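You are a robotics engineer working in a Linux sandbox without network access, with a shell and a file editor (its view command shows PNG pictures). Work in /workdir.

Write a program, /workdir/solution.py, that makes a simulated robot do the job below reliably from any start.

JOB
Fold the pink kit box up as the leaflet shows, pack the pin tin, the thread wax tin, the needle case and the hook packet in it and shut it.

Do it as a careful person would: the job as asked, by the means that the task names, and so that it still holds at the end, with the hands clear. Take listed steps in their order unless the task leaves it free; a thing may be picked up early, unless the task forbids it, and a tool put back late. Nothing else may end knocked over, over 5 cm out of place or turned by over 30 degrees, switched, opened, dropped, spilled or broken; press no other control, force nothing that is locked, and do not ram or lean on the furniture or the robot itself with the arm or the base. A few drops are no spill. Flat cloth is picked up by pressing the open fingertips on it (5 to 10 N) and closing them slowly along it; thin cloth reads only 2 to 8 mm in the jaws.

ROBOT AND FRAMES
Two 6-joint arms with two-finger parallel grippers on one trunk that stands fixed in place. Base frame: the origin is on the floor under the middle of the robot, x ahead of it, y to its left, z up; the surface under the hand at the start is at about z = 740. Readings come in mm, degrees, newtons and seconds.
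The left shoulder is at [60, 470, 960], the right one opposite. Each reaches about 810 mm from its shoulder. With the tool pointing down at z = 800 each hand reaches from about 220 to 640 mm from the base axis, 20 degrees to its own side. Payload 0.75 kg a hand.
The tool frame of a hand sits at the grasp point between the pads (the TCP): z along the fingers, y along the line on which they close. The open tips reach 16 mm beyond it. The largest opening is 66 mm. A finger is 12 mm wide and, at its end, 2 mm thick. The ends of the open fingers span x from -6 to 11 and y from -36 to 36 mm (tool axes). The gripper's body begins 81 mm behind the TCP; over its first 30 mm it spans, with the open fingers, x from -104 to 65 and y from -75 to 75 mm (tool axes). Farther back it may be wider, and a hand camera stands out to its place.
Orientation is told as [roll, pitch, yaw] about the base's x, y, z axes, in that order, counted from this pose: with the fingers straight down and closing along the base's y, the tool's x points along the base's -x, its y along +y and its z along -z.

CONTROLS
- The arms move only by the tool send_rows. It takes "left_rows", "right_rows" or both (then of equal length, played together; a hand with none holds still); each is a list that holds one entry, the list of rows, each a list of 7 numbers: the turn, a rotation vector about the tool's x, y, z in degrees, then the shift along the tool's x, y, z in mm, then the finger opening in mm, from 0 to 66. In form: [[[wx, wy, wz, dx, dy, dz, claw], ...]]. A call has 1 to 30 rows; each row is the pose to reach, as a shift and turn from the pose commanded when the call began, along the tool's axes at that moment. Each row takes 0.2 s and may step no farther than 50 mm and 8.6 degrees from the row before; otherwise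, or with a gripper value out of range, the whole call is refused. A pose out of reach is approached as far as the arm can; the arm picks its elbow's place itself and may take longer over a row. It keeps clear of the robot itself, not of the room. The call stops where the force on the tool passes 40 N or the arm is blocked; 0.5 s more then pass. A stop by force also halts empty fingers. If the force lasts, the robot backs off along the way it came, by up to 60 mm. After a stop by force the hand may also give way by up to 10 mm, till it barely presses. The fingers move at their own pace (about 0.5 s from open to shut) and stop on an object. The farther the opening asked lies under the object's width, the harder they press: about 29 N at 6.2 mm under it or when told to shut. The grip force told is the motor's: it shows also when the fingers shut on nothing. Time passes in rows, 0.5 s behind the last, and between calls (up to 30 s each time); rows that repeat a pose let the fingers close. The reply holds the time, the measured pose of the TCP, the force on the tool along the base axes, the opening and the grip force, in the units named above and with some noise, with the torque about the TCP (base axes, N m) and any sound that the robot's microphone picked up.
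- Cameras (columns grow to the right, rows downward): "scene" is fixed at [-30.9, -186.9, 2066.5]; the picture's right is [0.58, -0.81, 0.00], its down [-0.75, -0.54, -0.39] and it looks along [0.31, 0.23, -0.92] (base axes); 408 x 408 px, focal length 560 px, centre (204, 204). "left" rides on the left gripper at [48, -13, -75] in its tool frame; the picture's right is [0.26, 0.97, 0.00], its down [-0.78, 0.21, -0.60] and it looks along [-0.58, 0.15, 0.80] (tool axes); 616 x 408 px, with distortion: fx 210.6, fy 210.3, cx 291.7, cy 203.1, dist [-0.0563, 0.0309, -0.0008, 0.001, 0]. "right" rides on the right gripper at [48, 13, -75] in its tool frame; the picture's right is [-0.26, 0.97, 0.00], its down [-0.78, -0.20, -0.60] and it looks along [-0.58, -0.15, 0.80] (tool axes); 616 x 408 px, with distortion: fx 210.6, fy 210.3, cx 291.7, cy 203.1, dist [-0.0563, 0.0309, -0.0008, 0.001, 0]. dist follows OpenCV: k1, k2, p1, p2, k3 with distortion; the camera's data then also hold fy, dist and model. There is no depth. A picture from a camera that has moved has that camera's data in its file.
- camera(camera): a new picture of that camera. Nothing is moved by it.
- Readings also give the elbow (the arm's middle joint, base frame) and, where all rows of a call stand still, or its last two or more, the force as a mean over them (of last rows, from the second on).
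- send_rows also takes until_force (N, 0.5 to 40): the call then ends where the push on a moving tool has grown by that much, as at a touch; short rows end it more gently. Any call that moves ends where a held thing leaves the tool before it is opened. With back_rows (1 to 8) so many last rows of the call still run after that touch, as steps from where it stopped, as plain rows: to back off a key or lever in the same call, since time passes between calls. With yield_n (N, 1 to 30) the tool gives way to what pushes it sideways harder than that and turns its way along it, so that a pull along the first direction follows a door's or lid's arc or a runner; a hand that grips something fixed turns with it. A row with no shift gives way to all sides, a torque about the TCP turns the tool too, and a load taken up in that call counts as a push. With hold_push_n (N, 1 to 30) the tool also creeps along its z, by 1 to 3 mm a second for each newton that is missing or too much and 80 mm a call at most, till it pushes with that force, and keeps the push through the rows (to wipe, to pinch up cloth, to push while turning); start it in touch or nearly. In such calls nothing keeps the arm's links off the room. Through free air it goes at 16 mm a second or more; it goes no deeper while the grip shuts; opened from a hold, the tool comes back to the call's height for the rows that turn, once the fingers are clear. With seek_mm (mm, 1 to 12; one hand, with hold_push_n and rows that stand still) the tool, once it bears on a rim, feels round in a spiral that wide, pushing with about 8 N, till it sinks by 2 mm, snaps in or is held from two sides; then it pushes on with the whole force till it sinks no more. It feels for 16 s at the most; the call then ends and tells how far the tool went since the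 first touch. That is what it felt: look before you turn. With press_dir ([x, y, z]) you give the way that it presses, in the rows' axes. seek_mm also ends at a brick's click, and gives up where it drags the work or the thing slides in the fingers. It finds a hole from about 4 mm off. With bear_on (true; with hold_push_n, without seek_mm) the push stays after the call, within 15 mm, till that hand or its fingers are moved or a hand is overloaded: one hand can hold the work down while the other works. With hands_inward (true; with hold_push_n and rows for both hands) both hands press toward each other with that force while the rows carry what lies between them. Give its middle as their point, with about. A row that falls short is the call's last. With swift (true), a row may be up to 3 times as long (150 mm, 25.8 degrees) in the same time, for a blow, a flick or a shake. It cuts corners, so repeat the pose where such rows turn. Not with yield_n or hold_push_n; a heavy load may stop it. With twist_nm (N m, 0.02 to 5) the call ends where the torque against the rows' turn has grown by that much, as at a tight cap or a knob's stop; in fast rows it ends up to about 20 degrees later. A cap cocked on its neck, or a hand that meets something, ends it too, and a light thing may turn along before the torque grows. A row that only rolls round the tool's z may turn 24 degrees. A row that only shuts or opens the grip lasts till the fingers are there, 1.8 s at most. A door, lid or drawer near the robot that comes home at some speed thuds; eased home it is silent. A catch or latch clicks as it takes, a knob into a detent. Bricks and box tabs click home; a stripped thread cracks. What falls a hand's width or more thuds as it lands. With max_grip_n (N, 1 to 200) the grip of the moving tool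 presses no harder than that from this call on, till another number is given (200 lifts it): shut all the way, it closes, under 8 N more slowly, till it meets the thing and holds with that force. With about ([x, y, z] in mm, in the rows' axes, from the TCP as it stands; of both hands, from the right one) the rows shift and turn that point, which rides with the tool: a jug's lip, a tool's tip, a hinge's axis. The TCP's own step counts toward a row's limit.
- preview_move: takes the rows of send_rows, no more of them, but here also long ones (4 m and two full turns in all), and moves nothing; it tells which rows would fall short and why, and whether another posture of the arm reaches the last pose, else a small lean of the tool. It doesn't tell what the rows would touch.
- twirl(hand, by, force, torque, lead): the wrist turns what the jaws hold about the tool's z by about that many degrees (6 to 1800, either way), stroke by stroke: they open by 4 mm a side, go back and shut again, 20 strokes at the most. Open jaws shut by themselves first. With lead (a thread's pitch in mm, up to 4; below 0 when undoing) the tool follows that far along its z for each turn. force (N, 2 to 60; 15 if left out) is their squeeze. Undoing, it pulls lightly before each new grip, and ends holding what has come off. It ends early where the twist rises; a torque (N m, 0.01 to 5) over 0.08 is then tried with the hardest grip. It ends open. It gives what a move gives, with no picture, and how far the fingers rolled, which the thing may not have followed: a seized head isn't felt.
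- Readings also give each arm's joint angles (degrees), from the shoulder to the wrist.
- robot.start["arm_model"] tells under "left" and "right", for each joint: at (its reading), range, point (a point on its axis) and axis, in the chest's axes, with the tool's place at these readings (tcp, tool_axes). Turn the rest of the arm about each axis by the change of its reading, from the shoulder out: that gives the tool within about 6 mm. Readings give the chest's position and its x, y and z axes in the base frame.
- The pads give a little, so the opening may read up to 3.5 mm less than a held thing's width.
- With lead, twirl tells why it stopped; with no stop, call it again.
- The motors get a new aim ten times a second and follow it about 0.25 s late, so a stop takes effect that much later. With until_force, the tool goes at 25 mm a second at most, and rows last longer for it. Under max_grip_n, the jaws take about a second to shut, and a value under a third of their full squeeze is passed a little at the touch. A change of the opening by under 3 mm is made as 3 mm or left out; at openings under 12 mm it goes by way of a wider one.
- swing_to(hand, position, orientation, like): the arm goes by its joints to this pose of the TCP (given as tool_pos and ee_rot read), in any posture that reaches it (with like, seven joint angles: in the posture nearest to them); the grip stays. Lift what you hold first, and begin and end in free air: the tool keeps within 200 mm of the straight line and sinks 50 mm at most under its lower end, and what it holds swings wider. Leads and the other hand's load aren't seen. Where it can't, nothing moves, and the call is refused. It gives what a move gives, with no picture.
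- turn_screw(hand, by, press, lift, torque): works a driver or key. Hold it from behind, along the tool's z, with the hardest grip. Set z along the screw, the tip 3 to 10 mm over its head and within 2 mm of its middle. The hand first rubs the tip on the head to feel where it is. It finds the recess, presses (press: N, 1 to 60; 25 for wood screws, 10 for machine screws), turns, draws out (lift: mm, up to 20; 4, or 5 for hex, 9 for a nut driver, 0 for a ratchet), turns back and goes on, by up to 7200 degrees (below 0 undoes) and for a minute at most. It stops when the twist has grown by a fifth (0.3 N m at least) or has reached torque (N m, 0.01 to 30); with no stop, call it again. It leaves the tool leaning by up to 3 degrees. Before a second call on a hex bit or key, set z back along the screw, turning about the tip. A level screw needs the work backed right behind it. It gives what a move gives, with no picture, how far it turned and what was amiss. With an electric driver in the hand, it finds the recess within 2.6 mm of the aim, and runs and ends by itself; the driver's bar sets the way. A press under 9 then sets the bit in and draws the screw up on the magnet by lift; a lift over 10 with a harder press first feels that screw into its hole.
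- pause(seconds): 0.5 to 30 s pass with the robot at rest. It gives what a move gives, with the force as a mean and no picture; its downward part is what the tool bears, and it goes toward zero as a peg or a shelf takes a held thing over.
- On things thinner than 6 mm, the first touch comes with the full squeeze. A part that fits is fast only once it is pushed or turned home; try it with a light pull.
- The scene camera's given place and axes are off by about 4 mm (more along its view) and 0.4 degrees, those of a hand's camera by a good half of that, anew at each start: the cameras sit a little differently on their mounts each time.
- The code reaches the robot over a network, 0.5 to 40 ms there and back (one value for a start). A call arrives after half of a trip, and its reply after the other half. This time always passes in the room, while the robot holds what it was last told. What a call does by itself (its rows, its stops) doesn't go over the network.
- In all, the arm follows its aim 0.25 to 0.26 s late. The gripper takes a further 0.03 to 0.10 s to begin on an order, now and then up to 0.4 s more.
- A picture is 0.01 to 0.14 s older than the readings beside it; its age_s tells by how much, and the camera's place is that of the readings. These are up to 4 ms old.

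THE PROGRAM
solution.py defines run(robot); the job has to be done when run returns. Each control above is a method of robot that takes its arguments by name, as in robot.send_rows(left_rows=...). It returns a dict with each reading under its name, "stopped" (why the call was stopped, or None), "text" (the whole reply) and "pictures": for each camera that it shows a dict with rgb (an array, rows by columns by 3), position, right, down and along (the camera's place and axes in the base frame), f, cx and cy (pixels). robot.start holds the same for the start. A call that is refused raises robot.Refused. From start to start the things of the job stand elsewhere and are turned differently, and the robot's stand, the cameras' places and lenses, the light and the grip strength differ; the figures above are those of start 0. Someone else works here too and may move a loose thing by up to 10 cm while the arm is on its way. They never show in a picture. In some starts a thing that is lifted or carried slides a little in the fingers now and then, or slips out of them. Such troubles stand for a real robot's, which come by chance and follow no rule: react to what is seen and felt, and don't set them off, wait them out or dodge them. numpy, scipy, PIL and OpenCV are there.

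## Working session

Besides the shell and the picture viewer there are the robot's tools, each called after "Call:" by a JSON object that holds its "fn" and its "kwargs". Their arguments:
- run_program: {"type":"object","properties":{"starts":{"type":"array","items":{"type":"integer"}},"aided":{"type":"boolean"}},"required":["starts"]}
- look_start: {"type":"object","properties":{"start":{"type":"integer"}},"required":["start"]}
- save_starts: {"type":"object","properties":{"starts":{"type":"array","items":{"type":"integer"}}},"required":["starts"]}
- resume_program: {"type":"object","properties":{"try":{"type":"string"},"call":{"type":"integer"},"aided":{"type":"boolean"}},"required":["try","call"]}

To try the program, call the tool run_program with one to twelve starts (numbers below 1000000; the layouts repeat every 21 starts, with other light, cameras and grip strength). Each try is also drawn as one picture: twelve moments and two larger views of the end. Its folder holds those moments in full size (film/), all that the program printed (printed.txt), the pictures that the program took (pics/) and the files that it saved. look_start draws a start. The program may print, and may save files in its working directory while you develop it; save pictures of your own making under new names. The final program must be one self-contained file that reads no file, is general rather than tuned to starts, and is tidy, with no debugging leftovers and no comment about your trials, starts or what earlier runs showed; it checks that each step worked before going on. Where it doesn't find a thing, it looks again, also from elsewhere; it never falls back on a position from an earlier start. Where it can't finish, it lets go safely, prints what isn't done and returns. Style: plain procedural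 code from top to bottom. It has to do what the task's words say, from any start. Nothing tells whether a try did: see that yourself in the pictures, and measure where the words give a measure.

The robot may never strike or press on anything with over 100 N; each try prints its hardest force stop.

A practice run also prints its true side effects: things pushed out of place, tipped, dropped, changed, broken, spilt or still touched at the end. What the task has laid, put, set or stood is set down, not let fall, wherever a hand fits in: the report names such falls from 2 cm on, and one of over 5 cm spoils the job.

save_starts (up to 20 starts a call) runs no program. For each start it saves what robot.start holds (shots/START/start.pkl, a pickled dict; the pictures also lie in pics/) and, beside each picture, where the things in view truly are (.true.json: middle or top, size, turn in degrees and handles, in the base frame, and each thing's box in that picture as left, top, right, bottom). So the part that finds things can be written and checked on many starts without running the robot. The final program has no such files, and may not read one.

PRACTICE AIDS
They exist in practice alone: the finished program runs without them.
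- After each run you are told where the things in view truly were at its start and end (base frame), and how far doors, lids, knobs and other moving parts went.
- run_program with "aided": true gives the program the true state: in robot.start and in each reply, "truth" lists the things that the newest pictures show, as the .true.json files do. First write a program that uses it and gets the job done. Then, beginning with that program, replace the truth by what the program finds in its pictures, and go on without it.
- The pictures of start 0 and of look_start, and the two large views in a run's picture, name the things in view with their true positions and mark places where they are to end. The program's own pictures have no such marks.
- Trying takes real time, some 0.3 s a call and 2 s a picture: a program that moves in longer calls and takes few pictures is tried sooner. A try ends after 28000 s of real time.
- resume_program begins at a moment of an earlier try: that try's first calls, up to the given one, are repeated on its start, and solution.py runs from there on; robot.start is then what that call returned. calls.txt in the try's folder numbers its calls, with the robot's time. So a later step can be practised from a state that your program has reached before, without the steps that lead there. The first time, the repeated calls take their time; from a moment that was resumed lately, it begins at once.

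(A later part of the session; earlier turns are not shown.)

```bash
cd /workdir; cat src/d_strokes.py
```

```text
# ---------------------------------------------------------------- strokes
# A stroke's poses are made in the box frame, so that they follow each new look at the box.

ELASTIC_BEND = 16.0
FULL_BEND = 142.0
KEPT_SHARE = 0.58
CREASE_MOMENT = 1.2
DOUBLE_WALL = 6.7
FREE = cKDTree([-1000 * UP])
Plan = namedtuple("Plan", "worth room hand choice hold balls")


def from_box(pose, place=None):
    b, B = place or box_pose()
    return Pose(b + B @ pose.p, B @ pose.R, pose.claw, B @ pose.force)


def to_box(pose):
    b, B = box_pose()
    return Pose((pose.p - b) @ B, B.T @ pose.R, pose.claw, pose.force @ B)


def stroke(hand, *poses, **options):
    move(hand, *map(from_box, poses), **options)


def raised(pose, rise):
    return pose._replace(p=pose.p + UP * rise, force=np.zeros(3))


def withdrawn(pose, way):
    return pose._replace(p=pose.p - pose.R[:, 2] * way, force=np.zeros(3))


def tip_at(point, R, finger, claw, force=np.zeros(3)):
    """The pose with a fingertip over a point and its lowest corner at that point's height."""
    p = point - R @ fingertip(finger, claw)
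    p[2] = point[2] - (finger_edges(finger, claw) @ R[2]).min()
    return Pose(p, R, claw, force)


def pinching(angles, name, spot, way, flip, claw):
    """The pose with the fingers on both faces of a panel, pointing along a way of the blank, their tips at a spot."""
    point, F = panel_point(angles, name, spot)
    R = F @ tool_axes(vec(*way, 0), flip * UP)
    return Pose(point + F[:, 2] * DOUBLE_WALL / 2 * (name == "front") - R @ TIP, R, claw)


def rate(hand, options, obstacles, count):
    """The best of some options (cost, choice, poses) for one hand; each pose has its trees for body and fingers."""
    plans = []
    for cost, choice, poses in options:
        poses = [from_box(pose) for pose in poses]
        room, filled = min(25, 2 * min(joint_margin(hand, pose.p, pose.R) for pose in poses) + 6), []
        if room > -10 and len(poses) > 1 and abs(np.diff([inverse(hand, pose.p, pose.R) for pose in poses], axis=0)).max() > 130:
            continue
        for pose, (body, fingers) in zip(poses, obstacles):
            if room > -10:
                filled.append(hand_balls(hand, *pose[:3]))
                room = min(room, room_around(filled[-1], -pose.force[2]) + 5, room_from_card(filled[-1], body, FINGERS) + 5,
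                           2 * room_from_card(filled[-1], fingers) + 12)
        if room > -10:
            plans.append(Plan(room - cost, room, hand, choice, None, tuple(map(np.concatenate, zip(*filled)))))
    return sorted(plans, key=lambda plan: -plan.worth)[:count]


def presses(*spots):
    """Ways to press shut fingertips on spots of the flat card, the first spots and the upright ways first."""
    def options(hand):
        (b, B), held = box_pose(), state["hold", hand]
        heading = np.degrees(np.arctan2(*((b - shoulder(hand)) @ B)[1::-1]))
        if held is not None and cdist(spots, [(held.p + held.R @ TIP)[:2]]).min() < 1:
            yield -8, held, [held]
        for k, spot in enumerate(spots):
            for lean, toward in [(0, 0)] + list(product((15, 25, 35, 45), (-60, -30, 0, 30, 60))):
                for spin in range(0, 360, 45):
                    pose = tip_at(vec(*spot, CARD), leaning(spin, lean, heading + toward), 0, 0)
                    yield k + lean / 15, pose, [pose._replace(force=-18 * UP)]

    return options


def plan_stroke(options, shapes, touched, holds=None, held=()):
    """Choose a hand and an option, and for the other hand one of its ways to hold the box."""
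    obstacles = [(card_tree([shape]), card_tree([shape], touched)) for shape in shapes]
    swept, plans = [(card_tree([creases(), *shapes]), card_tree([creases(), *shapes], held))], []
    for hand in HANDS:
        works = rate(hand, options, obstacles, 16)
        if holds is None:
            plans += works
        elif works:
            for work, hold in product(works, rate(other(hand), holds(other(hand)), swept, 150)):
                room = min(work.room, hold.room, 0.7 * gap_between(work.balls, hold.balls))
                cost = work.room - work.worth + hold.room - hold.worth
                plans.append(work._replace(worth=room - cost, room=room, hold=hold.choice))
    return best(plans)


def best(plans):
    return max(filter(None, plans), key=lambda plan: plan.worth, default=None)


def hold_down(hand, pose, force=-12 * UP):
    """Press shut fingertips on the flat card."""
    travel(hand, from_box(raised(pose, 60)))
    look(hand)
    stroke(hand, raised(pose, 8), pose._replace(force=-5 * UP))
    move(hand, hand_pose(hand)._replace(claw=0, force=box_pose()[1] @ force))
    state["hold", hand] = pose


def land_on_wall(hand, pose, force):
    """Set the fingertips on the narrow top of the double wall, and press on it."""
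    travel(hand, from_box(raised(pose, 45)))
    look(hand)
    glide(hand, from_box(raised(pose, 12)))
    look(hand)
    stroke(hand, raised(pose, 4), pose._replace(force=-6 * UP), step=4)
    tell(hand, "landed")
    if hand_pose(hand).p[2] < from_box(pose).p[2] - 9:
        raise Mishap("the fingertips missed the wall's top")
    move(hand, hand_pose(hand)._replace(claw=pose.claw, force=box_pose()[1] @ force))


def let_up(*hands):
    for hand in hands or HANDS:
        if state["hold", hand] is not None:
            here, state["hold", hand] = hand_pose(hand)._replace(claw=0), None
            move(hand, here, raised(here, 60), step=15)


def get_ready(plan, force=-10 * UP):
    """Have the other hand hold the card down as a plan wants it, unless it does so already."""
    if state["hold", other(plan.hand)] is not plan.hold:
        let_up()
        park(plan.hand)
        hold_down(other(plan.hand), plan.hold, force)


def expect(name, value, spread):
    reset(SLOT["creases"][[INDEX[name]]], value, spread)


def box_was_touched():
    loosen(SLOT["box"], [5, 5, 0, 0, 0, 2.5])


def chosen(plan, what):
    if plan is None or plan.room < 0:
        raise Mishap(f"no room to {what}")
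    say(what, plan_line(plan))
    return plan


def dwell(seconds):
    """Keep a crease bent, so that it takes its set."""
    state["reply"] = state["robot"].pause(seconds=seconds)


def slack(pose):
    return pose._replace(force=np.zeros(3))


# ---------------------------------------------------------------- lifting a panel off the mat
# One leaning finger of the open hand takes the free edge up: first with its very tip, by friction,
# until the crease has a set, and then from beneath.

LIFT_CLAW, PRISE_LEAN = 56.0, 11.0
Edge = namedtuple("Edge", "crease panel spot width")


def lifted(edge, bend):
    """Crease angles while an edge is lifted: the creases between it and the one that folds give a little."""
    _, hinge, out, _ = PANELS[edge.crease]
    length = (vec(*edge.spot) - hinge) @ out
    changed = {name: angle(name) + ELASTIC_BEND * load(edge, bend) * (vec(*edge.spot) - PANELS[name][1]) @ out / length
               for name in carried_by(edge.panel)[:-len(carried_by(edge.crease))]}
    return creases({**changed, edge.crease: bend})


def load(edge, bend):
    """The share of its first stiffness with which a crease resists a bend."""
    return np.interp(bend - angle(edge.crease), [0, ELASTIC_BEND, 60], [0, 1, 0.7])


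def carrying(edge, bend, lean, finger, under, squeeze=0):
    """The pose in which a finger bears the edge, its tip so far under it and squeezing it toward the crease."""
    shape, out = lifted(edge, bend), vec(*PANELS[edge.crease][2], 0)
    point, F = panel_point(shape, edge.panel, edge.spot)
    R, claw = turn(np.cross(UP, out) * lean) @ tool_axes(-UP, finger * out), np.interp(bend, [100, 125], [LIFT_CLAW, 14])
    chord = (point - panel_point(shape, edge.crease, PANELS[edge.crease][1])[0]) @ np.stack([out, UP], 1)
    lift = load(edge, bend) * CREASE_MOMENT * edge.width / np.linalg.norm(chord)
    force = unit(chord) @ (lift * np.stack([UP, -out]) - squeeze * np.stack([out, UP]))
    corner = point - F[:, 2] * CARD / 2
    if under == 0:
        return tip_at(corner, R, finger, claw, force)
    tip = corner + under * (R[:, 2] if F[:, 2] @ R[:, 2] < 0 else -F @ out)
    return Pose(tip - R @ fingertip(finger, claw), R, claw, force)


def plan_lift(edge, top, holds):
    bends = (0, 50, 95, top)
    options = [(abs(lean - 25) / 4, (edge, lean, finger),
                [carrying(edge, bend, lean if bend else PRISE_LEAN, finger, 10 * (bend > 0)) for bend in bends])
               for lean in (15, 20, 25) for finger in (-1, 1)]
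    return plan_stroke(options, [lifted(edge, bend) for bend in bends],
                       [name for name in NAMES if edge.crease in carried_by(name)], holds)


def gap_under(edge):
    return panel_point(creases(), edge.panel, edge.spot)[0][2] - CARD / 2


def prise_up(hand, edge, finger, squeeze):
    """Slide a fingertip over the mat until the gripper's motor feels the edge, and take that up by friction."""
    out, at = vec(*PANELS[edge.crease][2], 0), carrying(edge, 0, PRISE_LEAN, finger, 0)
    outside = at._replace(p=at.p + 6 * out)
    stroke(hand, raised(outside, 5), outside._replace(force=-5 * UP), step=6)
    for push in squeeze + vec(2, 3.5, 5):
        stroke(hand, at._replace(p=at.p - 3 * out, force=-4 * UP - push * out), step=3)
        tell(hand, f"push {push}", finger)
        if state["reply"][hand + "_grip_force"] > squeeze:
            break
    arc = [carrying(edge, bend, PRISE_LEAN, finger, 0, push) for bend in np.linspace(0, 39, 14)]
    stroke(hand, *(pose._replace(p=pose.p - (3 + k / 4) * out) for k, pose in enumerate(arc)), step=5)
    tell(hand, "prised", finger)
    lag = from_box(arc[-2]).p[2] - hand_pose(hand).p[2]
    if lag > 2:
        move(hand, aimed_pose(hand)._replace(p=aimed_pose(hand).p + lag * UP - 2 * box_pose()[1] @ out), step=3)
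        tell(hand, "more", finger)
    stroke(hand, *(slack(pose._replace(p=pose.p + 4 * out)) for pose in arc[:5:-3]), raised(outside._replace(p=at.p + 12 * out), 18))


def lift_edge(plan, top, squeeze):
    """Take an edge off the mat and carry it up till its crease is bent to the top angle; the other hand holds."""
    hand, (edge, lean, finger), out = plan.hand, plan.choice, vec(*PANELS[plan.choice[0].crease][2], 0)

    def beside(lean, under):
        at = slack(carrying(edge, angle(edge.crease), lean, finger, under))
        return at._replace(p=at.p + 10 * out)

    travel(hand, from_box(raised(beside(PRISE_LEAN, 0), 25)))
    look(hand)
    for harder in (0, 1, 2):
        if gap_under(edge) < 5.5:
            prise_up(hand, edge, finger, squeeze + harder)
            box_was_touched()
            expect(edge.crease, 8, 8)
            look(hand)
    if gap_under(edge) < 4:
        raise Mishap("the edge slips off the finger")
    under = min(10, gap_under(edge) - 1)
    stroke(hand, beside(lean, under), *(
        carrying(edge, bend, lean, finger, np.interp(bend, [40, 60], [under, 11]), np.interp(bend, [30, 60], [4, 0]))
        for bend in np.linspace(angle(edge.crease), top, int(top / 7))))
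    box_was_touched()


def ease_off(plan, top):
    """Let a carried panel spring back, and draw the hand away."""
    edge, lean, finger = plan.choice
    way = [slack(carrying(edge, bend, lean, finger, 11)) for bend in np.linspace(top, KEPT_SHARE * top - 10, 7)]
    stroke(plan.hand, *way, withdrawn(way[-1], 50), step=20)
    expect(edge.crease, KEPT_SHARE * top, 8)


# ---------------------------------------------------------------- pinching

def plan_pinch(name, grips, shapes, holds=None):
    """Choose among grips (cost, spot, way) on a panel that is to take some shapes."""
    options = [(cost, (spot, way, flip), [pinching(shape, name, spot, way, flip, 20) for shape in shapes])
               for cost, spot, way in grips for flip in (-1, 1)]
    return plan_stroke(options, shapes, [name, PANELS[name][0]], holds)


def take_hold(hand, name, grip):
    travel(hand, from_box(withdrawn(pinching(creases(), name, *grip, 36), 55)))
    look(hand)
    around = pinching(creases(), name, *grip, 36)
    stroke(hand, withdrawn(around, 40), around)
    set_claw(hand, 0)
    if not 0.3 < state["reply"][hand + "_gripper_width"] < 14:
        raise Mishap("the fingers missed the card")


def let_go(hand):
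    set_claw(hand, 30)
    move(hand, withdrawn(aimed_pose(hand), 60), step=15)


def twist_in(name, grips, holds, others, top=FULL_BEND):
    """Pinch a raised panel and turn it about its crease to a top angle, from which it springs back part of the way."""
    def shapes(start, end, n):
        return [creases({**others, name: bend}) for bend in np.linspace(start, end, n)]

    plan = chosen(plan_pinch(name, grips, shapes(angle(name), top, 4), holds), "fold a flap")
    get_ready(plan)
    take_hold(plan.hand, name, plan.choice)
    there, back = shapes(angle(name), top, int(top / 7.4)), shapes(top, KEPT_SHARE * top, int(top / 15))
    stroke(plan.hand, *(pinching(shape, name, *plan.choice, 0) for shape in there), step=20, degrees=8.2)
    tell(plan.hand, "twisted")
    dwell(4); peek(plan.hand)
    expect(name, KEPT_SHARE * top, 8)
    stroke(plan.hand, *(pinching(shape, name, *plan.choice, 0) for shape in back + [creases()]), step=20, degrees=8.2)
    box_was_touched()
    let_go(plan.hand)
    look(plan.hand)


# ---------------------------------------------------------------- moving the box

def placed(x, y, yaw):
    return vec(x, y, TABLE), rot_z(yaw)


def way_to(goal):
    """Places of the box from where it is to a goal (x, y, yaw)."""
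    now = box_place()
    shift = np.r_[goal[:2] - now[:2], wrap(goal[2] - now[2])]
    n = int(max(np.linalg.norm(shift[:2]) / 20, abs(shift[2]) / 5)) + 2
    return [now + shift * k / n for k in range(n + 1)]


def box_is_at(goal):
    return np.linalg.norm(goal[:2] - box_place()[:2]) < 10 and abs(wrap(goal[2] - box_place()[2])) < 3


def along_way(pose, goal):
    """A pose that rides with the box, as it is at the start, the middle and the end of the way to a goal."""
    way = way_to(goal)
    return [to_box(from_box(pose, placed(*place))) for place in (way[0], way[len(way) // 2], way[-1])]


def clear_of_board(goal):
    """A goal, shifted to the right until the card there keeps off the board."""
    goal, card = vec(*goal), card_cloud(creases())
    if BOARD in state["things"]:
        board, card = cKDTree(thing_cloud(BOARD)[:, :2]), (card[card[:, 2] < 30] @ rot_z(goal[2]).T)[:, :2]
        while board.query(card + goal[:2])[0].min() < 12:
            goal[1] -= 3
    return goal


def drag_blank(goal):
    """Press the fingertips of both hands on the flat blank and draw it over the mat toward a goal."""
    ends = [(0, 200), (0, 260)], [(0, -30), (0, -95), (0, -150)]
    tree, holds = card_tree([creases()]), {}
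    for hand, spots in zip(HANDS, ends[::-1] if lid_to_the_right() else ends):
        options = [(cost, pose, along_way(pressed, goal)) for cost, pose, (pressed,) in presses(*spots)(hand)]
        holds[hand] = chosen(best(rate(hand, options, [(tree, tree)] * 3, 1)), "draw the blank along").choice
    for hand in HANDS:
        hold_down(hand, holds[hand], -9 * UP)
    way = way_to(goal)
    push = 4 * unit(np.r_[(way[-1] - way[0])[:2], 1e-6]) - 9 * UP
    send({hand: [(joints_for(hand, from_box(holds[hand], placed(*place))), 0, push) for place in way] for hand in HANDS})
    let_up()
    box_is_near(0.8 * way[-1] + 0.2 * way[0], 6 + np.linalg.norm(way[-1] - way[0]) / 6)
    look("right")
    look("left")


def lid_to_the_right():
    return bool(abs(wrap(box_place()[2])) > 90)


def wall_tree(name):
    """A search tree over the raised card but for one wall."""
    return card_tree([creases()], ["front", "rim", "inner", ("front ear", -1), ("front ear", 1)] if name == "front" else [name])


def plan_slide(grips, goal):
    plans, trees = [], {name: wall_tree(name) for name in {grip[1] for grip in grips}}
    for hand, (cost, name, spot, way), flip in product(HANDS, grips, (-1, 1)):
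        poses = along_way(pinching(creases(), name, spot, way, flip, 20), goal)
        plans += rate(hand, [(cost, (name, (spot, way, flip)), poses)], [(trees[name],) * 2] + [(FREE, FREE)] * 2, 1)
    return best(plans)


def slide_pinched(hand, pose, goal):
    move(hand, *(from_box(pose, placed(*place)) for place in way_to(goal)), step=25)
    box_is_near(goal, 6)


def slide_box(grips, goal):
    """Pinch a raised wall by one of some grips (cost, wall, spot, way) and slide the box to a goal."""
    plan = chosen(plan_slide(grips, goal), "take hold of the box")
    let_up()
    park(other(plan.hand))
    take_hold(plan.hand, *plan.choice)
    slide_pinched(plan.hand, pinching(creases(), plan.choice[0], *plan.choice[1], 0), goal)
    let_go(plan.hand)
    look(plan.hand)
```

```bash
cd /workdir; cat src/e_steps.py
```

```text
# ---------------------------------------------------------------- the sides and the ears

def fan(way, turns):
    return [(abs(deg) / 5, (rot_z(deg) @ vec(*way, 0))[:2]) for deg in turns]


def side_grips(s):
    return [(cost + abs(y) / 20, ("side", s), (s * 124, y), way)
            for y in (0, -40, 40) for cost, way in fan((-s, 0), (0, -20, 20, -35, 35))]


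def fold_side(name):
    s = name[1]
    plans = [plan_lift(Edge(name, name, (s * 144.4, y), 136.6), FULL_BEND, presses((0, y), (-s * 40, y), (-s * 70, y)))
             for y in (0, -40, 40)]
    plan = chosen(best(plans), "lift a side")
    get_ready(plan, vec(4 * s, 0, -18))
    lift_edge(plan, FULL_BEND, 6)
    tell(plan.hand, "bent"); dwell(5); tell(plan.hand, "held")
    ease_off(plan, FULL_BEND)
    look(plan.hand)


def ear_grips(name):
    s, end = name[1], PANELS[name][2][1]
    return [(cost, (s * 124, end * 102), way) for cost, way in fan((-s, 0), (0, -15, 15, -30, 30))]


def fold_ear(name):
    far = [(0, 150), (0, 230), (0, 275)] if name[0] == "front ear" else [(0, 230), (0, 275), (0, -150), (0, -90)]
    twist_in(name, ear_grips(name), presses(*far), {PANELS[name][0]: 88})


# ---------------------------------------------------------------- the front
# Either crease of the wall top may give first, so only their sum, the roll, is steered.

FRONT_EDGE = Edge("rim", "inner", (0, -170.9), 189.0)
INWARD = vec(0, 1, 0)
FIRST_ROLL, SET_ROLL = 68.0, 108.0


def rolled(front, roll):
    """Crease angles with the front wall so far up and its top rolled so far over."""
    share = np.interp(angle("rim") - angle("inner"), [-20, 20], [0.1, 0.9])
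    rim = np.interp(roll, [0, 100, 150, 180], [0, 100 * share, 5 + 100 * share, 90])
    return creases({"front": front, "rim": rim, "inner": roll - rim})


def roll_now():
    return angle("rim") + angle("inner")


def expect_front(front, roll):
    for name, value, spread in (("front", front, 8), ("rim", roll / 2, 15), ("inner", roll / 2, 15)):
        expect(name, value, spread)
    box_was_touched()


def on_inner_wall(front, roll, y, clear=0):
    point, F = panel_point(rolled(front, roll), "inner", (0, y))
    return point - F[:, 2] * (CARD / 2 + clear)


def raising(front, roll, lean, finger):
    """A fingertip behind the half raised inner wall pushes the front wall up."""
    R = turn([lean, 0, 0]) @ tool_axes(-UP, -finger * INWARD)
    push = panel_point(rolled(front, roll), "inner", (0, 0))[1][:, 2] * np.interp(front, [15, 45], [3.5, 2.5])
    return Pose(on_inner_wall(front, roll, -155) - R @ fingertip(finger, LIFT_CLAW), R, LIFT_CLAW, push)


def plan_front_lift():
    stages = [(0, FIRST_ROLL), (35, FIRST_ROLL), (70, FIRST_ROLL)]
    options = [(abs(lean - 25) / 4, (FRONT_EDGE, lean, finger),
                [carrying(FRONT_EDGE, 0, PRISE_LEAN, finger, 0)] + [raising(*stage, lean, finger) for stage in stages])
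               for lean in (20, 25) for finger in (-1, 1)]
    return plan_stroke(options, [creases()] + [rolled(*stage) for stage in stages], ["front", "rim", "inner"],
                       presses((0, 0), (0, 20), (-50, 10), (50, 10), (0, 35)))


def lift_front():
    plan = chosen(plan_front_lift(), "lift the front wall")
    get_ready(plan, vec(0, -4, -18))
    lift_edge(plan, FIRST_ROLL - 12, 6)
    stroke(plan.hand, *(raising(front, FIRST_ROLL, *plan.choice[1:]) for front in np.linspace(10, 72, 10)))
    tell(plan.hand, "up"); dwell(3); tell(plan.hand, "held")
    way = [slack(raising(*(k * vec(72, FIRST_ROLL)), *plan.choice[1:])) for k in np.linspace(1, KEPT_SHARE - 0.1, 5)]
    stroke(plan.hand, *way, withdrawn(way[-1], 40), step=20)
    expect_front(*(KEPT_SHARE * vec(72, FIRST_ROLL)))
    tell(plan.hand, "free")
    look(plan.hand)


def top_bends(n):
    return [rolled(np.interp(k, [0, 0.3], [angle("front"), 35]), roll_now() + (SET_ROLL - roll_now()) * k)
            for k in np.linspace(0, 1, n)]


def plan_top_bend():
    grips = [(cost, (0, -146), way) for cost, way in fan((0, 1), (0, -15, 15, -30, 30))]
    return plan_pinch("inner", grips, top_bends(4))


def bend_top():
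    """Pinch the inner wall and turn it in, with the foot of the front wall pressed on the mat."""
    plan = chosen(plan_top_bend(), "bend the wall top")
    let_up()
    park(other(plan.hand))
    take_hold(plan.hand, "inner", plan.choice)
    poses = [pinching(shape, "inner", *plan.choice, 0) for shape in top_bends(12)]
    stroke(plan.hand, *(pose._replace(force=-UP * min(4, 2 * k)) for k, pose in enumerate(poses)), step=20, degrees=7)
    tell(plan.hand, "twisted"); dwell(4); peek(plan.hand); tell(plan.hand, "held")
    stroke(plan.hand, *(pinching(rolled(38, roll), "inner", *plan.choice, 0)
                        for roll in np.linspace(SET_ROLL, KEPT_SHARE * SET_ROLL, 7)[1:]), step=20, degrees=8.2)
    expect_front(40, KEPT_SHARE * SET_ROLL)
    let_go(plan.hand)
    tell(plan.hand, "free")
    look(plan.hand)


def spanning(tip, other_tip, along, finger, force):
    """The pose with one fingertip at a point and the other at another, pointing as near as may be along a way."""
    across, claw = unit(tip - other_tip), np.linalg.norm(tip - other_tip)
    R = tool_axes(along - across * (across @ along), finger * across)
    return Pose(tip - R @ fingertip(finger, claw), R, claw, force)


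def rolling(s, finger, steps):
    """One fingertip rolls the inner wall down. The other first presses side s upright, so that its ear fits
    under the wall top, and then goes round the corner to close the roll against the front wall."""
    keys = np.array([
        # front, roll, the tip's gap, the other tip from it (bearing, distance, rise), lean, push down and on the side
        (angle("front"), roll_now(), 12, 17, 62, -15, 24, 0, 0),
        (angle("front"), roll_now(), 1, 17, 62, -15, 24, 0, 0),
        (62, 66, 1, 17, 61, -22, 14, 1, 0),
        (78, 86, 1, 17, 61, -23, 8, 2, 0),
        (82, 90, 1, 14, 47, -21, 6, 2, 1.5),
        (92, 100, 1, 10, 46, -14, 4, 3, 1.5),
        (92, 125, 1, 10, 46, -3, 0, 4, 1.5),
        (91, 150, 1, 10, 46, 0, -5, 5, 1.5),
        (90, 148, 1, -15, 62, -2, 0, 4, 0),
        (90, 148, 1, -50, 62, -10, 12, 4, 0),
        (90, 148, 0, -90, 32, -15, 25, 4, 0),
        (90, 152, 0, -90, 22, -10.3, 25, 4, 0)])
    keys[:7, :2] = np.maximum(keys[:7, :2], keys[0, :2])
    poses = []
    for k in np.arange(steps * (len(keys) - 1) + 1) / steps:
        front, roll, gap, bearing, reach, rise, lean, down, inward = (np.interp(k, range(len(keys)), key) for key in keys.T)
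        tip = on_inner_wall(front, roll, -152, gap) + vec(s * 52, 0, 0)
        poses.append(spanning(tip, tip + (rot_z(bearing) @ vec(reach, 0, rise)) * [s, 1, 1], turn([lean, 0, 0]) @ -UP,
                              finger, vec(-s * inward, 0, -down)))
    return poses, [rolled(*key[:2]) for key in keys]


def squeezing(s, finger, lean):
    """The double wall between the pads. Tipping them inward makes the inner pad draw the inner wall down."""
    R = turn([lean, 0, 0]) @ tool_axes(-UP, finger * INWARD)
    width = np.interp(lean, [-20, 0, 25], [19, 9.5, 19])
    return Pose(vec(s * 52, -73, 30) - R @ fingertip(-finger, width), R, 0, -UP * np.interp(lean, [15, 25], [8, 3]))


def plan_roll(s):
    name = "side", -s
    upright = creases({name: 90.5})
    holds = [(cost + abs(y - 15) / 20, ((-s * 122, y), way, flip), [pinching(upright, name, (-s * 122, y), way, flip, 24)])
             for y in (15, -10, 35) for cost, way in fan((s, 0), (0, -15, 15, -30, 30, -42, 42)) for flip in (-1, 1)]
    options = [(0, (s, finger), rolling(s, finger, 1)[0]) for finger in (-1, 1)]
    return plan_stroke(options, rolling(s, 1, 1)[1], NAMES, lambda hand: holds, [name])


RIDGE = vec(0, -69.5, 54)


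def ridge_presses(s):
    """Ways to set shut fingertips across the ridge of the double wall, toward its end at side s."""
    for x, across, along, flip in product((85, 70, 55, 40), (0, 10, 20, 30, 40, -10, -20), (0, 12, 24, 36), (-1, 1)):
        R = turn([-across, 0, 0]) @ turn([0, s * along, 0]) @ tool_axes(-UP, vec(flip, 0, 0))
        pose = Pose(RIDGE + vec(s * x, 0, 0) - R @ TIP, R, 0)
        yield abs(across) / 3 + along / 12, pose, [pose._replace(force=-28 * UP)]


def plan_beside(hand, options, busy, shapes):
    """The best option for one hand while the other has a pose."""
    rest, plans = hand_balls(other(hand), *busy[:3]), []
    for plan in rate(hand, options, [(card_tree([shape]), FREE) for shape in shapes], 500):
        room = min(plan.room, 0.7 * gap_between(plan.balls, rest))
        plans.append(plan._replace(worth=plan.worth - plan.room + room, room=room))
    return best(plans)


def roll_top_over(s):
    """Stand the front wall up and roll its top over the ears; the hand ends pinching the double wall."""
    plan = chosen(plan_roll(s), "roll the wall top over")
    hand, holder, finger, side = plan.hand, other(plan.hand), plan.choice[1], ("side", -s)
    let_up()
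    park(hand)
    take_hold(holder, side, plan.hold)
    stroke(holder, pinching(creases({side: 90.5}), side, *plan.hold, 0)._replace(force=-5 * UP))
    expect(side, 90.5, 2)
    box_was_touched()
    look(holder)
    travel(hand, from_box(raised(rolling(s, finger, 1)[0][0], 45)))
    look(hand)
    poses = rolling(s, finger, 3)[0]
    stroke(hand, raised(poses[0], 8), poses[0])
    for k in range(1, len(poses), 3):
        stroke(hand, *poses[k:k + 3], step=6)
        tell(hand, f"key {k // 3 + 1}", finger)
        if k // 3 in (2, 4, 7, 10): peek(hand)
    stroke(hand, squeezing(s, finger, 25))
    set_claw(hand, 0)
    tell(hand, "shut", finger)
    stroke(hand, *(squeezing(s, finger, lean) for lean in (18, 12, 6, 0)), degrees=3)
    tell(hand, "upright", finger)
    if not 6 < state["reply"][hand + "_gripper_width"] < 12:
        raise Mishap("the wall top did not close over the ears")
    for name, value in (("front", 90), ("rim", 58), ("inner", 122), (("side", s), 90), (("front ear", -1), 90), (("front ear", 1), 90)):
        expect(name, value, 1.5)
    let_go(holder)
    park(holder)
    return hand, finger


def seat_inner_wall(hand, finger, s):
    """While the other hand presses on the wall top, tip the pinch inward until the tabs click home."""
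    presser, B = other(hand), box_pose()[1]
    plan = chosen(plan_beside(presser, ridge_presses(-s), hand_pose(hand), [creases()]), "press the wall top")
    land_on_wall(presser, plan.choice, vec(0, -2, -16))
    upright = hand_pose(hand)._replace(claw=0, force=-6 * UP)
    pivot = upright.p + upright.R @ fingertip(finger, 9)
    for press in (21, 23, 25):
        for lean in (-6, -12, -18, -24):
            R, width = B @ turn([lean, 0, 0]) @ B.T @ upright.R, (rot_z(lean) @ vec(9, 28, 0))[0]
            move(hand, upright._replace(p=pivot + UP * lean / 8 - R @ fingertip(finger, width), R=R), degrees=2)
            tell(hand, f"lean {lean}", finger)
        move(presser, hand_pose(presser)._replace(claw=0, force=B @ vec(0, -3, -press)))
        tell(presser, "pressed")
        set_claw(hand, state["reply"][hand + "_gripper_width"] - 1.5)
        move(hand, upright._replace(claw=7.5), degrees=2)
        tell(hand, "upright", finger)
        if state["clicks"]:
            break
        set_claw(hand, 0)
    move(hand, slack(aimed_pose(hand)))
    let_go(hand)
    state["hold", presser] = plan.choice
    let_up()


def lock_front(goal):
    s, state["clicks"] = -1 if lid_to_the_right() else 1, 0
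    hand, finger = roll_top_over(s)
    slide_pinched(hand, to_box(hand_pose(hand))._replace(claw=0, force=-UP), goal)
    seat_inner_wall(hand, finger, s)
    expect_front(90, 180)
    look(hand)
    park()
    look("scene")


# ---------------------------------------------------------------- the back wall, the wings and the flap

LID_FOLDS = {"flap": 120.0, ("wing", -1): 162.0, ("wing", 1): 162.0}


def wall_grips():
    """Grips (cost, wall, spot, way) on the tray's three standing walls."""
    turns = (0, -15, 15, -30, 30, -45, 45, -55, 55)
    return ([(cost / 2, ("side", s), (s * 112, y), way) for s in (-1, 1) for y in (-25, 0, 25) for cost, way in fan((-s, 0), turns)]
            + [(4 + cost / 2, "front", (x, -88), way) for x in (-45, 0, 45) for cost, way in fan((0, 1), turns)])


def tipped(name, grip, bends, claw=0):
    return [pinching(creases({"back": bend}), name, *grip, claw) for bend in bends]


def plan_tipping(end):
    plans, trees = [], {name: wall_tree(name) for name in {grip[1] for grip in wall_grips()}}
    for (cost, name, spot, way), flip, hand in product(wall_grips(), (-1, 1), HANDS):
        poses = tipped(name, (spot, way, flip), np.linspace(angle("back"), end, 5), 20)
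        plans += rate(hand, [(cost, (name, (spot, way, flip)), poses)], [(trees[name],) * 2] + [(FREE, FREE)] * 4, 1)
    return best(plans)


def take_tray(end):
    plan = chosen(plan_tipping(end), "tip the tray")
    let_up()
    park(other(plan.hand))
    take_hold(plan.hand, *plan.choice)
    return plan


def raise_back():
    """Tip the tray over onto the lid, which the mat keeps flat; the lid's weight then holds it up."""
    state["base"] = "back"
    plan = take_tray(103)
    poses = tipped(*plan.choice, np.linspace(angle("back"), 103, 14))
    stroke(plan.hand, *(pose._replace(force=-UP * min(4, 2 * k)) for k, pose in enumerate(poses)), step=30, degrees=8.2)
    tell(plan.hand, "tipped"); dwell(4); tell(plan.hand, "held")
    stroke(plan.hand, *tipped(*plan.choice, np.linspace(103, 48, 8)), step=30, degrees=8.2)
    expect("back", 44, 10)
    box_was_touched()
    let_go(plan.hand)
    park()
    look("scene")


def lower_tray():
    """Set the tray down on its floor, which lifts the lid."""
    plan = take_tray(0)
    stroke(plan.hand, *tipped(*plan.choice, np.linspace(angle("back"), 0, 8)), step=30, degrees=8.2)
    state["base"] = "floor"
    expect("back", 38, 10)
    expect("lid", 0, 3)
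    box_was_touched()
    let_go(plan.hand)
    park()
    look("scene")


def plan_lid_fold(name):
    if name == "flap":
        edges = [(Edge(name, name, (x, 292.2), 176), [(x, 170), (x, 140)]) for x in (0, -40, 40)]
    else:
        edges = [(Edge(name, name, (name[1] * 132.2, y), 122), [(0, y), (-name[1] * 40, y), (-name[1] * 65, y)]) for y in (195, 180, 215)]
    return best(plan_lift(edge, LID_FOLDS[name], presses(*spots)) for edge, spots in edges)


def fold_on_lid(name):
    """Fold a wing or the flap flat on the lid, from where it springs back to a little beyond square."""
    plan = chosen(plan_lid_fold(name), "fold a flap of the lid")
    get_ready(plan, vec(*(4 * np.array(PANELS[name][2])), -18))
    lift_edge(plan, LID_FOLDS[name], 7 if name == "flap" else 6)
    tell(plan.hand, "bent"); dwell(5); peek(plan.hand); tell(plan.hand, "held")
    ease_off(plan, LID_FOLDS[name])
    look(plan.hand)
```

```bash
cd /workdir; cat src/f_pack.py src/g_close.py src/h_run.py
```

```text
# ---------------------------------------------------------------- packing
# Each notion's spot in the box leaves room for the fingers, the wings and the flap.

SPOTS = {"pin tin": (-31, -24, 90), "thread wax tin": (33, -27, 90), "needle case": (-37, 27, 0), "hook packet": (47, 25, 0)}
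GENTLE_GRIP, GRIP_HEIGHT, OVER_WALLS = 12.0, 5.0, 66.0


def gripping(foot, spin, lean, claw):
    """The hand around a thing that stands at a point, closing across a heading and leaning along it."""
    R = leaning(spin, lean, spin)
    return tip_at(foot + UP * GRIP_HEIGHT + 6 * R[:, 2] * [1, 1, 0], R, 0, claw)


def picking(name, turned, lean):
    foot, yaw = state["things"][name]
    return gripping(foot, yaw + turned, lean, min(66, THINGS[name].width + 24))


def setting(name, turned, lean):
    x, y, yaw = SPOTS[name]
    return gripping(vec(x, y, CARD), yaw + turned, lean, THINGS[name].width)


def plan_packing(name):
    turns = range(0, 360, 180 if THINGS[name].length > THINGS[name].width else 30)
    options = [(abs(lean) / 3, (turned, flip, lean), [to_box(picking(name, turned, lean)), setting(name, flip, lean)])
               for turned, flip, lean in product(turns, (0, 180), (0, -15, 15, -30, 30))]
    around = card_tree([creases()], [name, BOARD])
    return best(plan for hand in HANDS for plan in rate(hand, options, [(around, around), (around, FREE)], 1))


def holds_thing(hand, name):
    return abs(state["reply"][hand + "_gripper_width"] + 1 - THINGS[name].width) < 6


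def pick_up(name):
    """Go over a notion until it is seen to be right under the hand, and lift it."""
    for _ in range(4):
        plan, foot = chosen(plan_packing(name), f"pick up the {name}"), state["things"][name][0]
        hand, (turned, _, lean), spin = plan.hand, plan.choice, state["things"][name][1] + plan.choice[0]
        park(other(hand))
        travel(hand, raised(picking(name, turned, lean), 60))
        if not find_things(look(hand), name):
            del state["things"][name]
            raise Mishap(f"the {name} is not where it was expected")
        if np.linalg.norm(state["things"][name][0] - foot) < 20:
            break
    turned += 180 * round((spin - turned - state["things"][name][1]) / 180)
    pose = picking(name, turned, lean)
    glide(hand, raised(pose, 40), raised(pose, 24))
    tell(hand, "above")
    move(hand, pose, step=8)
    tell(hand, "down"); peek(hand)
    set_claw(hand, 0, GENTLE_GRIP)
    tell(hand, "shut")
    if holds_thing(hand, name):
        del state["things"][name]
        move(hand, raised(aimed_pose(hand), OVER_WALLS))
    if not holds_thing(hand, name):
        raise Mishap(f"the {name} is not in the fingers")
    return plan, pose._replace(claw=0)


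def seen_in_hand(view, hand, name, lean):
    """By how much a held thing sits off the fingertips, along them."""
    p, R = hand_pose(hand)[:2]
    spin = np.degrees(np.arctan2(-R[0, 1], R[1, 1]))
    usual = p - gripping(np.zeros(3), spin, lean, 0).p
    score, foot, yaw = match_thing(view, name, usual, (30, 30), spin + np.arange(-6, 7, 3), 1)
    say("in hand", score, (foot - usual) @ rot_z(spin), wrap(yaw - spin))
    return (foot - usual) @ rot_z(spin)[:, 0] * (score > 1)


def set_down(hand, pose, name):
    glide(hand, raised(pose, 50), raised(pose, 26))
    move(hand, raised(pose, 4), pose._replace(force=-3 * UP), step=6)
    tell(hand, "down")
    move(hand, pose)
    set_claw(hand, min(66, THINGS[name].width + 8))
    move(hand, raised(aimed_pose(hand), 80))


def pack(name):
    if name not in state["things"]:
        seek(name)
    plan, origin = pick_up(name)
    hand, (_, flip, lean) = plan.hand, plan.choice
    pose = setting(name, flip, lean)._replace(claw=0)
    try:
        travel(hand, from_box(raised(pose, OVER_WALLS + 8)))
        view = look(hand)
    except Mishap:
        if holds_thing(hand, name):
            travel(hand, raised(origin, OVER_WALLS))
            set_down(hand, origin, name)
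        raise
    if not holds_thing(hand, name):
        raise Mishap(f"the {name} has slipped out")
    shift = rot_z(SPOTS[name][2] + flip)[:, 0] * seen_in_hand(view, hand, name, lean)
    set_down(hand, from_box(pose._replace(p=pose.p - shift)), name)
    box_was_touched()
    find_things(look(hand), name)


def is_packed(name):
    """Whether a notion lies in the box, out of the way of the wings and the flap."""
    if name not in state["things"]:
        return False
    (foot, yaw), (b, B) = state["things"][name], box_pose()
    corners = (footprint(name, yaw) + (foot - b)[:2]) @ B[:2, :2]
    say("packed?", name, corners.min(0), corners.max(0))
    return (abs(corners - [0, 3]) < [87, 62]).all()


# ---------------------------------------------------------------- shutting the lid

LID_HINGE, TUCKING, AJAR = 119.7, 148.0, 172.0
LEVER = 48.0, 15.0


def lid_swing():
    return angle("back") + angle("lid")


def lid_shape(total):
    """Crease angles as the lid swings over: the back wall goes first, then the lid's own crease."""
    back = min(total - angle("lid"), np.interp(total - angle("lid"), [55, 100], [55, 90]))
    return creases({"back": back, "lid": total - back})


def swinging(s, skew, spin, total, gap=0, out=0):
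    """Shut fingers come in from side s and lie behind the lid."""
    point, F = panel_point(lid_shape(total), "lid", (s * (66 + out), LID_HINGE + 100))
    R = rot_z(skew) @ turn([0, s * np.interp(total, [60, 160], [75, 40]), 0]) @ leaning(spin, 0, 0)
    edges = (finger_edges(0, 0) - TIP) @ R.T @ F
    sunk = edges[s * edges[:, 0] < 26, 2].max() + CARD / 2 + gap
    return Pose(point - F[:, 2] * sunk - R @ TIP, R, 0, F[:, 2] * 2 * (gap == 0))


def planted(x, flip, lean):
    """Both fingertips stand on the double wall, the hand leaning out to the front."""
    R = turn([lean, 0, 0]) @ tool_axes(-UP, vec(flip, 0, 0))
    corner = min((vec(side, 0, 16) for side in (-2, 7.5)), key=lambda point: R[2] @ point)
    return Pose(vec(x, -68.5, 51) - R @ corner, R, 34)


def plan_swing(s):
    totals = (lid_swing(), lid_swing(), 70, 100, 130, 180)
    options = [(abs(skew) / 10, (s, skew, spin), [swinging(s, skew, spin, total, 8, 50 * (k == 0)) for k, total in enumerate(totals)])
               for skew, spin in product(range(-30, 31, 15), range(0, 360, 90))]
    plans = []
    for hand in HANDS:
        works = rate(hand, options, [(card_tree([lid_shape(total)]), FREE) for total in totals], 8)
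        stands = [(abs(x) / 8, (x, flip), [planted(x, flip, lean)._replace(force=-12 * UP) for lean in LEVER])
                  for x in (0, -15 * s, -30 * s) for flip in (-1, 1)]
        for work, stand in product(works, rate(other(hand), stands, [(card_tree([lid_shape(TUCKING)]), FREE)] * 2, 6)):
            room = min(work.room, stand.room, 0.7 * gap_between(work.balls, stand.balls))
            plans.append(work._replace(worth=room - work.room + work.worth - stand.room + stand.worth, room=room, hold=stand.choice))
    return best(plans)


def shut_lid():
    """One hand swings the lid over. The other holds the box down, and its sloping fingers steer the flap in."""
    plan = chosen(best(plan_swing(s) for s in (-1, 1)), "swing the lid")
    hand, holder, start = plan.hand, other(plan.hand), lid_swing()

    def sweep(first, last, **changes):
        stroke(hand, *(swinging(*plan.choice, total)._replace(**changes)
                       for total in np.linspace(first, last, 2 + int((last - first) / 5))), step=8)
        tell(hand, f"to {last}")

    park(hand)
    land_on_wall(holder, planted(*plan.hold, LEVER[0]), -12 * UP)
    travel(hand, from_box(swinging(*plan.choice, start, 8, 50)))
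    stroke(hand, swinging(*plan.choice, start, 8))
    sweep(start, TUCKING); peek(holder)
    stroke(holder, planted(*plan.hold, LEVER[1])._replace(force=-12 * UP), degrees=3); peek(holder)
    sweep(TUCKING, AJAR, force=-4 * UP); peek(holder)
    away = planted(*plan.hold, 35)
    stroke(holder, away._replace(force=-3 * UP), withdrawn(away, 50))
    sweep(AJAR, 180, force=-5 * UP)
    dwell(5); peek(holder)
    stroke(hand, swinging(*plan.choice, 180, 25), step=4)
    expect("back", 90, 3)
    expect("lid", 90, 10)
    expect("flap", 88, 3)
    box_was_touched()
    look(holder)


# ---------------------------------------------------------------- finding things again

def views_around():
    """Views of the table: from the scene camera, then from the hands at one place after another."""
    park()
    for camera in ("scene", *HANDS):
        yield take_view(camera)
    for x, y in ((330, 230), (340, 70), (450, 330), (450, 150)):
        for hand in HANDS:
            travel(hand, Pose(vec(x, y * SIDE[hand], 930), leaning(0, 0, 0), 66))
            yield take_view(hand)
            park(hand)


def seek(*names):
    missing = list(names)
    for view in views_around():
        missing = [name for name in missing if not find_things(view, name)]
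        if not missing:
            return
    raise Trouble(f"the {missing[0]} is nowhere to be seen")


def seek_box(yaws):
    if not any(find_box(view, yaws) for view in views_around()):
        raise Trouble("the box is nowhere to be seen")
    box_was_touched()


def get_bearings(start):
    """Find the box and the notions, and learn the arms' errors by looking at the blank from several postures."""
    known = {hand: fit_fingers(hand, start["pictures"][hand], state["claw", hand]) for hand in HANDS}
    for hand in HANDS:
        swing(hand, parked(hand))
    seek_box(range(0, 360, 6))
    for hand in HANDS:
        s, away = SIDE[hand], (box_pose()[0] + 60 * box_pose()[1][:, 1] - shoulder(hand)) * [1, 1, 0]
        over = shoulder(hand) * [1, 1, 0] + unit(away) * min(np.linalg.norm(away), 505)
        for x, y, z, spin, lean, toward in VIEWPOINTS:
            travel(hand, Pose(over + vec(x, s * y, TABLE + z), leaning(s * spin, lean, s * toward), 66))
            view = look(hand)
            known[hand] = known[hand] or fit_fingers(hand, view["picture"], 66)
        park(hand)
    say("fingers", known)
    seek(*THINGS)
    state["bearings"] = True


VIEWPOINTS = ((0, 0, 160, 0, 10, 180), (0, -40, 110, -70, 30, -90), (40, 0, 100, -120, 12, 180),
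              (-20, -40, 110, 30, 35, -40), (0, 20, 80, -60, 0, 0))


def free_hands():
    """Let go of whatever is pressed or pinched, and take both hands out of the way."""
    let_up()
    for hand in HANDS:
        here = hand_pose(hand)
        if here.p[2] < TABLE + 110:
            move(hand, here._replace(claw=state["claw", hand]))
            set_claw(hand, min(66, here.claw + 20))
            move(hand, withdrawn(aimed_pose(hand), 45), step=15)
    park()


def recover(worked):
    """After a mishap, find out anew where the box is and how the creases that were worked on stand."""
    free_hands()
    for name in worked:
        expect(name, angle(name), 15)
    seek_box(box_place()[2] + np.arange(-40, 41, 4))
    for name in worked:
        expect(name, angle(name), 15)
    look("scene")


# ---------------------------------------------------------------- the job
# Each step has a place (x, y, yaw) of the box where both hands have room for it:
# one for a blank that lay with its lid to the left, and one for the right.

PLACES = {
    "near side": ((425, -125, 10), (432, -65, 172)),
    "far side": ((352, -155, -16), (380, -115, 170)),
    "ears": ((365, -200, 3), (352, -15, 186)),
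    "front": ((386, -122, -20), (387, -12, 168)),
    "lock": ((386, -122, -20), (385, 48, 202)),
    "back": ((350, -100, -35), (368, 50, 200)),
    "wings": ((300, -20, -90), (300, -20, -90)),
    "lid": ((370, 35, -120), (370, 35, -120))}
Step = namedtuple("Step", "what place action done worked")
ATTEMPTS = 4


def place_box(goal):
    """Bring the box to a goal, by a wall if one stands already."""
    for _ in range(4):
        grips = wall_grips() if state["clicks"] else [grip for s in (-1, 1) if angle(("side", s)) > 60 for grip in side_grips(s)]
        if box_is_at(goal):
            return
        if grips:
            slide_box(grips, goal)
        else:
            drag_blank(goal)


def crease_step(what, place, name, action, least):
    return Step(what, place, lambda: action(name), lambda: angle(name) > least, [name])


def job_steps(right):
    near, label = 1 if right else -1, {-1: "left", 1: "right"}
    front, places = ["front", "rim", "inner"], {name: pair[right] for name, pair in PLACES.items()}
    ears = [("front ear", -near), ("front ear", near), ("back ear", near), ("back ear", -near)]
    return [
        crease_step(f"fold the {label[near]} side up", places["near side"], ("side", near), fold_side, 70),
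        crease_step(f"fold the {label[-near]} side up", places["far side"], ("side", -near), fold_side, 70),
        *(crease_step(f"fold the {label[ear[1]]} {ear[0]} in", places["ears"], ear, fold_ear, 72) for ear in ears),
        Step("raise the front wall", places["front"], lift_front, lambda: angle("front") > 25, front),
        Step("bend the wall top over", places["front"], bend_top, lambda: roll_now() > 53, front),
        Step("click the inner wall down", places["lock"], lambda: lock_front(clear_of_board(places["lock"])),
             lambda: state["clicks"] and roll_now() > 160, front + [("side", -1), ("side", 1)]),
        Step("fold the back wall up", places["back"], raise_back, lambda: angle("back") > 25, ["back"]),
        crease_step("fold the lid's flap in", places["back"], "flap", fold_on_lid, 62),
        *(crease_step(f"fold the lid's {label[s]} wing in", places["wings"], ("wing", s), fold_on_lid, 88) for s in (-1, 1)),
        Step("set the tray down", None, lower_tray, lambda: state["base"] == "floor", ["back"]),
        *(Step(f"pack the {name}", places["lid"], lambda name=name: pack(name), lambda name=name: is_packed(name), [])
          for name in NOTIONS),
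        Step("shut the lid", places["lid"], shut_lid, lambda: lid_swing() > 172, ["back", "lid"])]


def carry_out(step):
    """Try a step until it is seen to be done."""
    reason = "it does not hold"
    for attempt in range(ATTEMPTS):
        say("=====", step.what, attempt); checkpoint(step.what, attempt)
        try:
            if attempt:
                recover(step.worked)
                if step.done():
                    return
            if step.place:
                place_box(clear_of_board(step.place))
            step.action()
            if step.done():
                return
        except Mishap as mishap:
            reason = mishap
            say("MISHAP", mishap); peek("scene")
    raise Trouble(reason)


def run(robot):
    begin(robot)
    left_to_do = ["find the box and the notions"]
    try:
        get_bearings(robot.start)
        steps = job_steps(lid_to_the_right())
        for k, step in enumerate(steps):
            left_to_do = [later.what for later in steps[k:]]
            carry_out(step)
        print("The box is folded, packed and shut.")
    except (Trouble, Mishap, robot.Refused) as trouble:
        print(f"Stopped: {trouble}. Not done: {'; '.join(left_to_do)}.")
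    try:
        free_hands()
    except (Mishap, robot.Refused) as trouble:
        print(f"The hands could not be cleared: {trouble}.")
```

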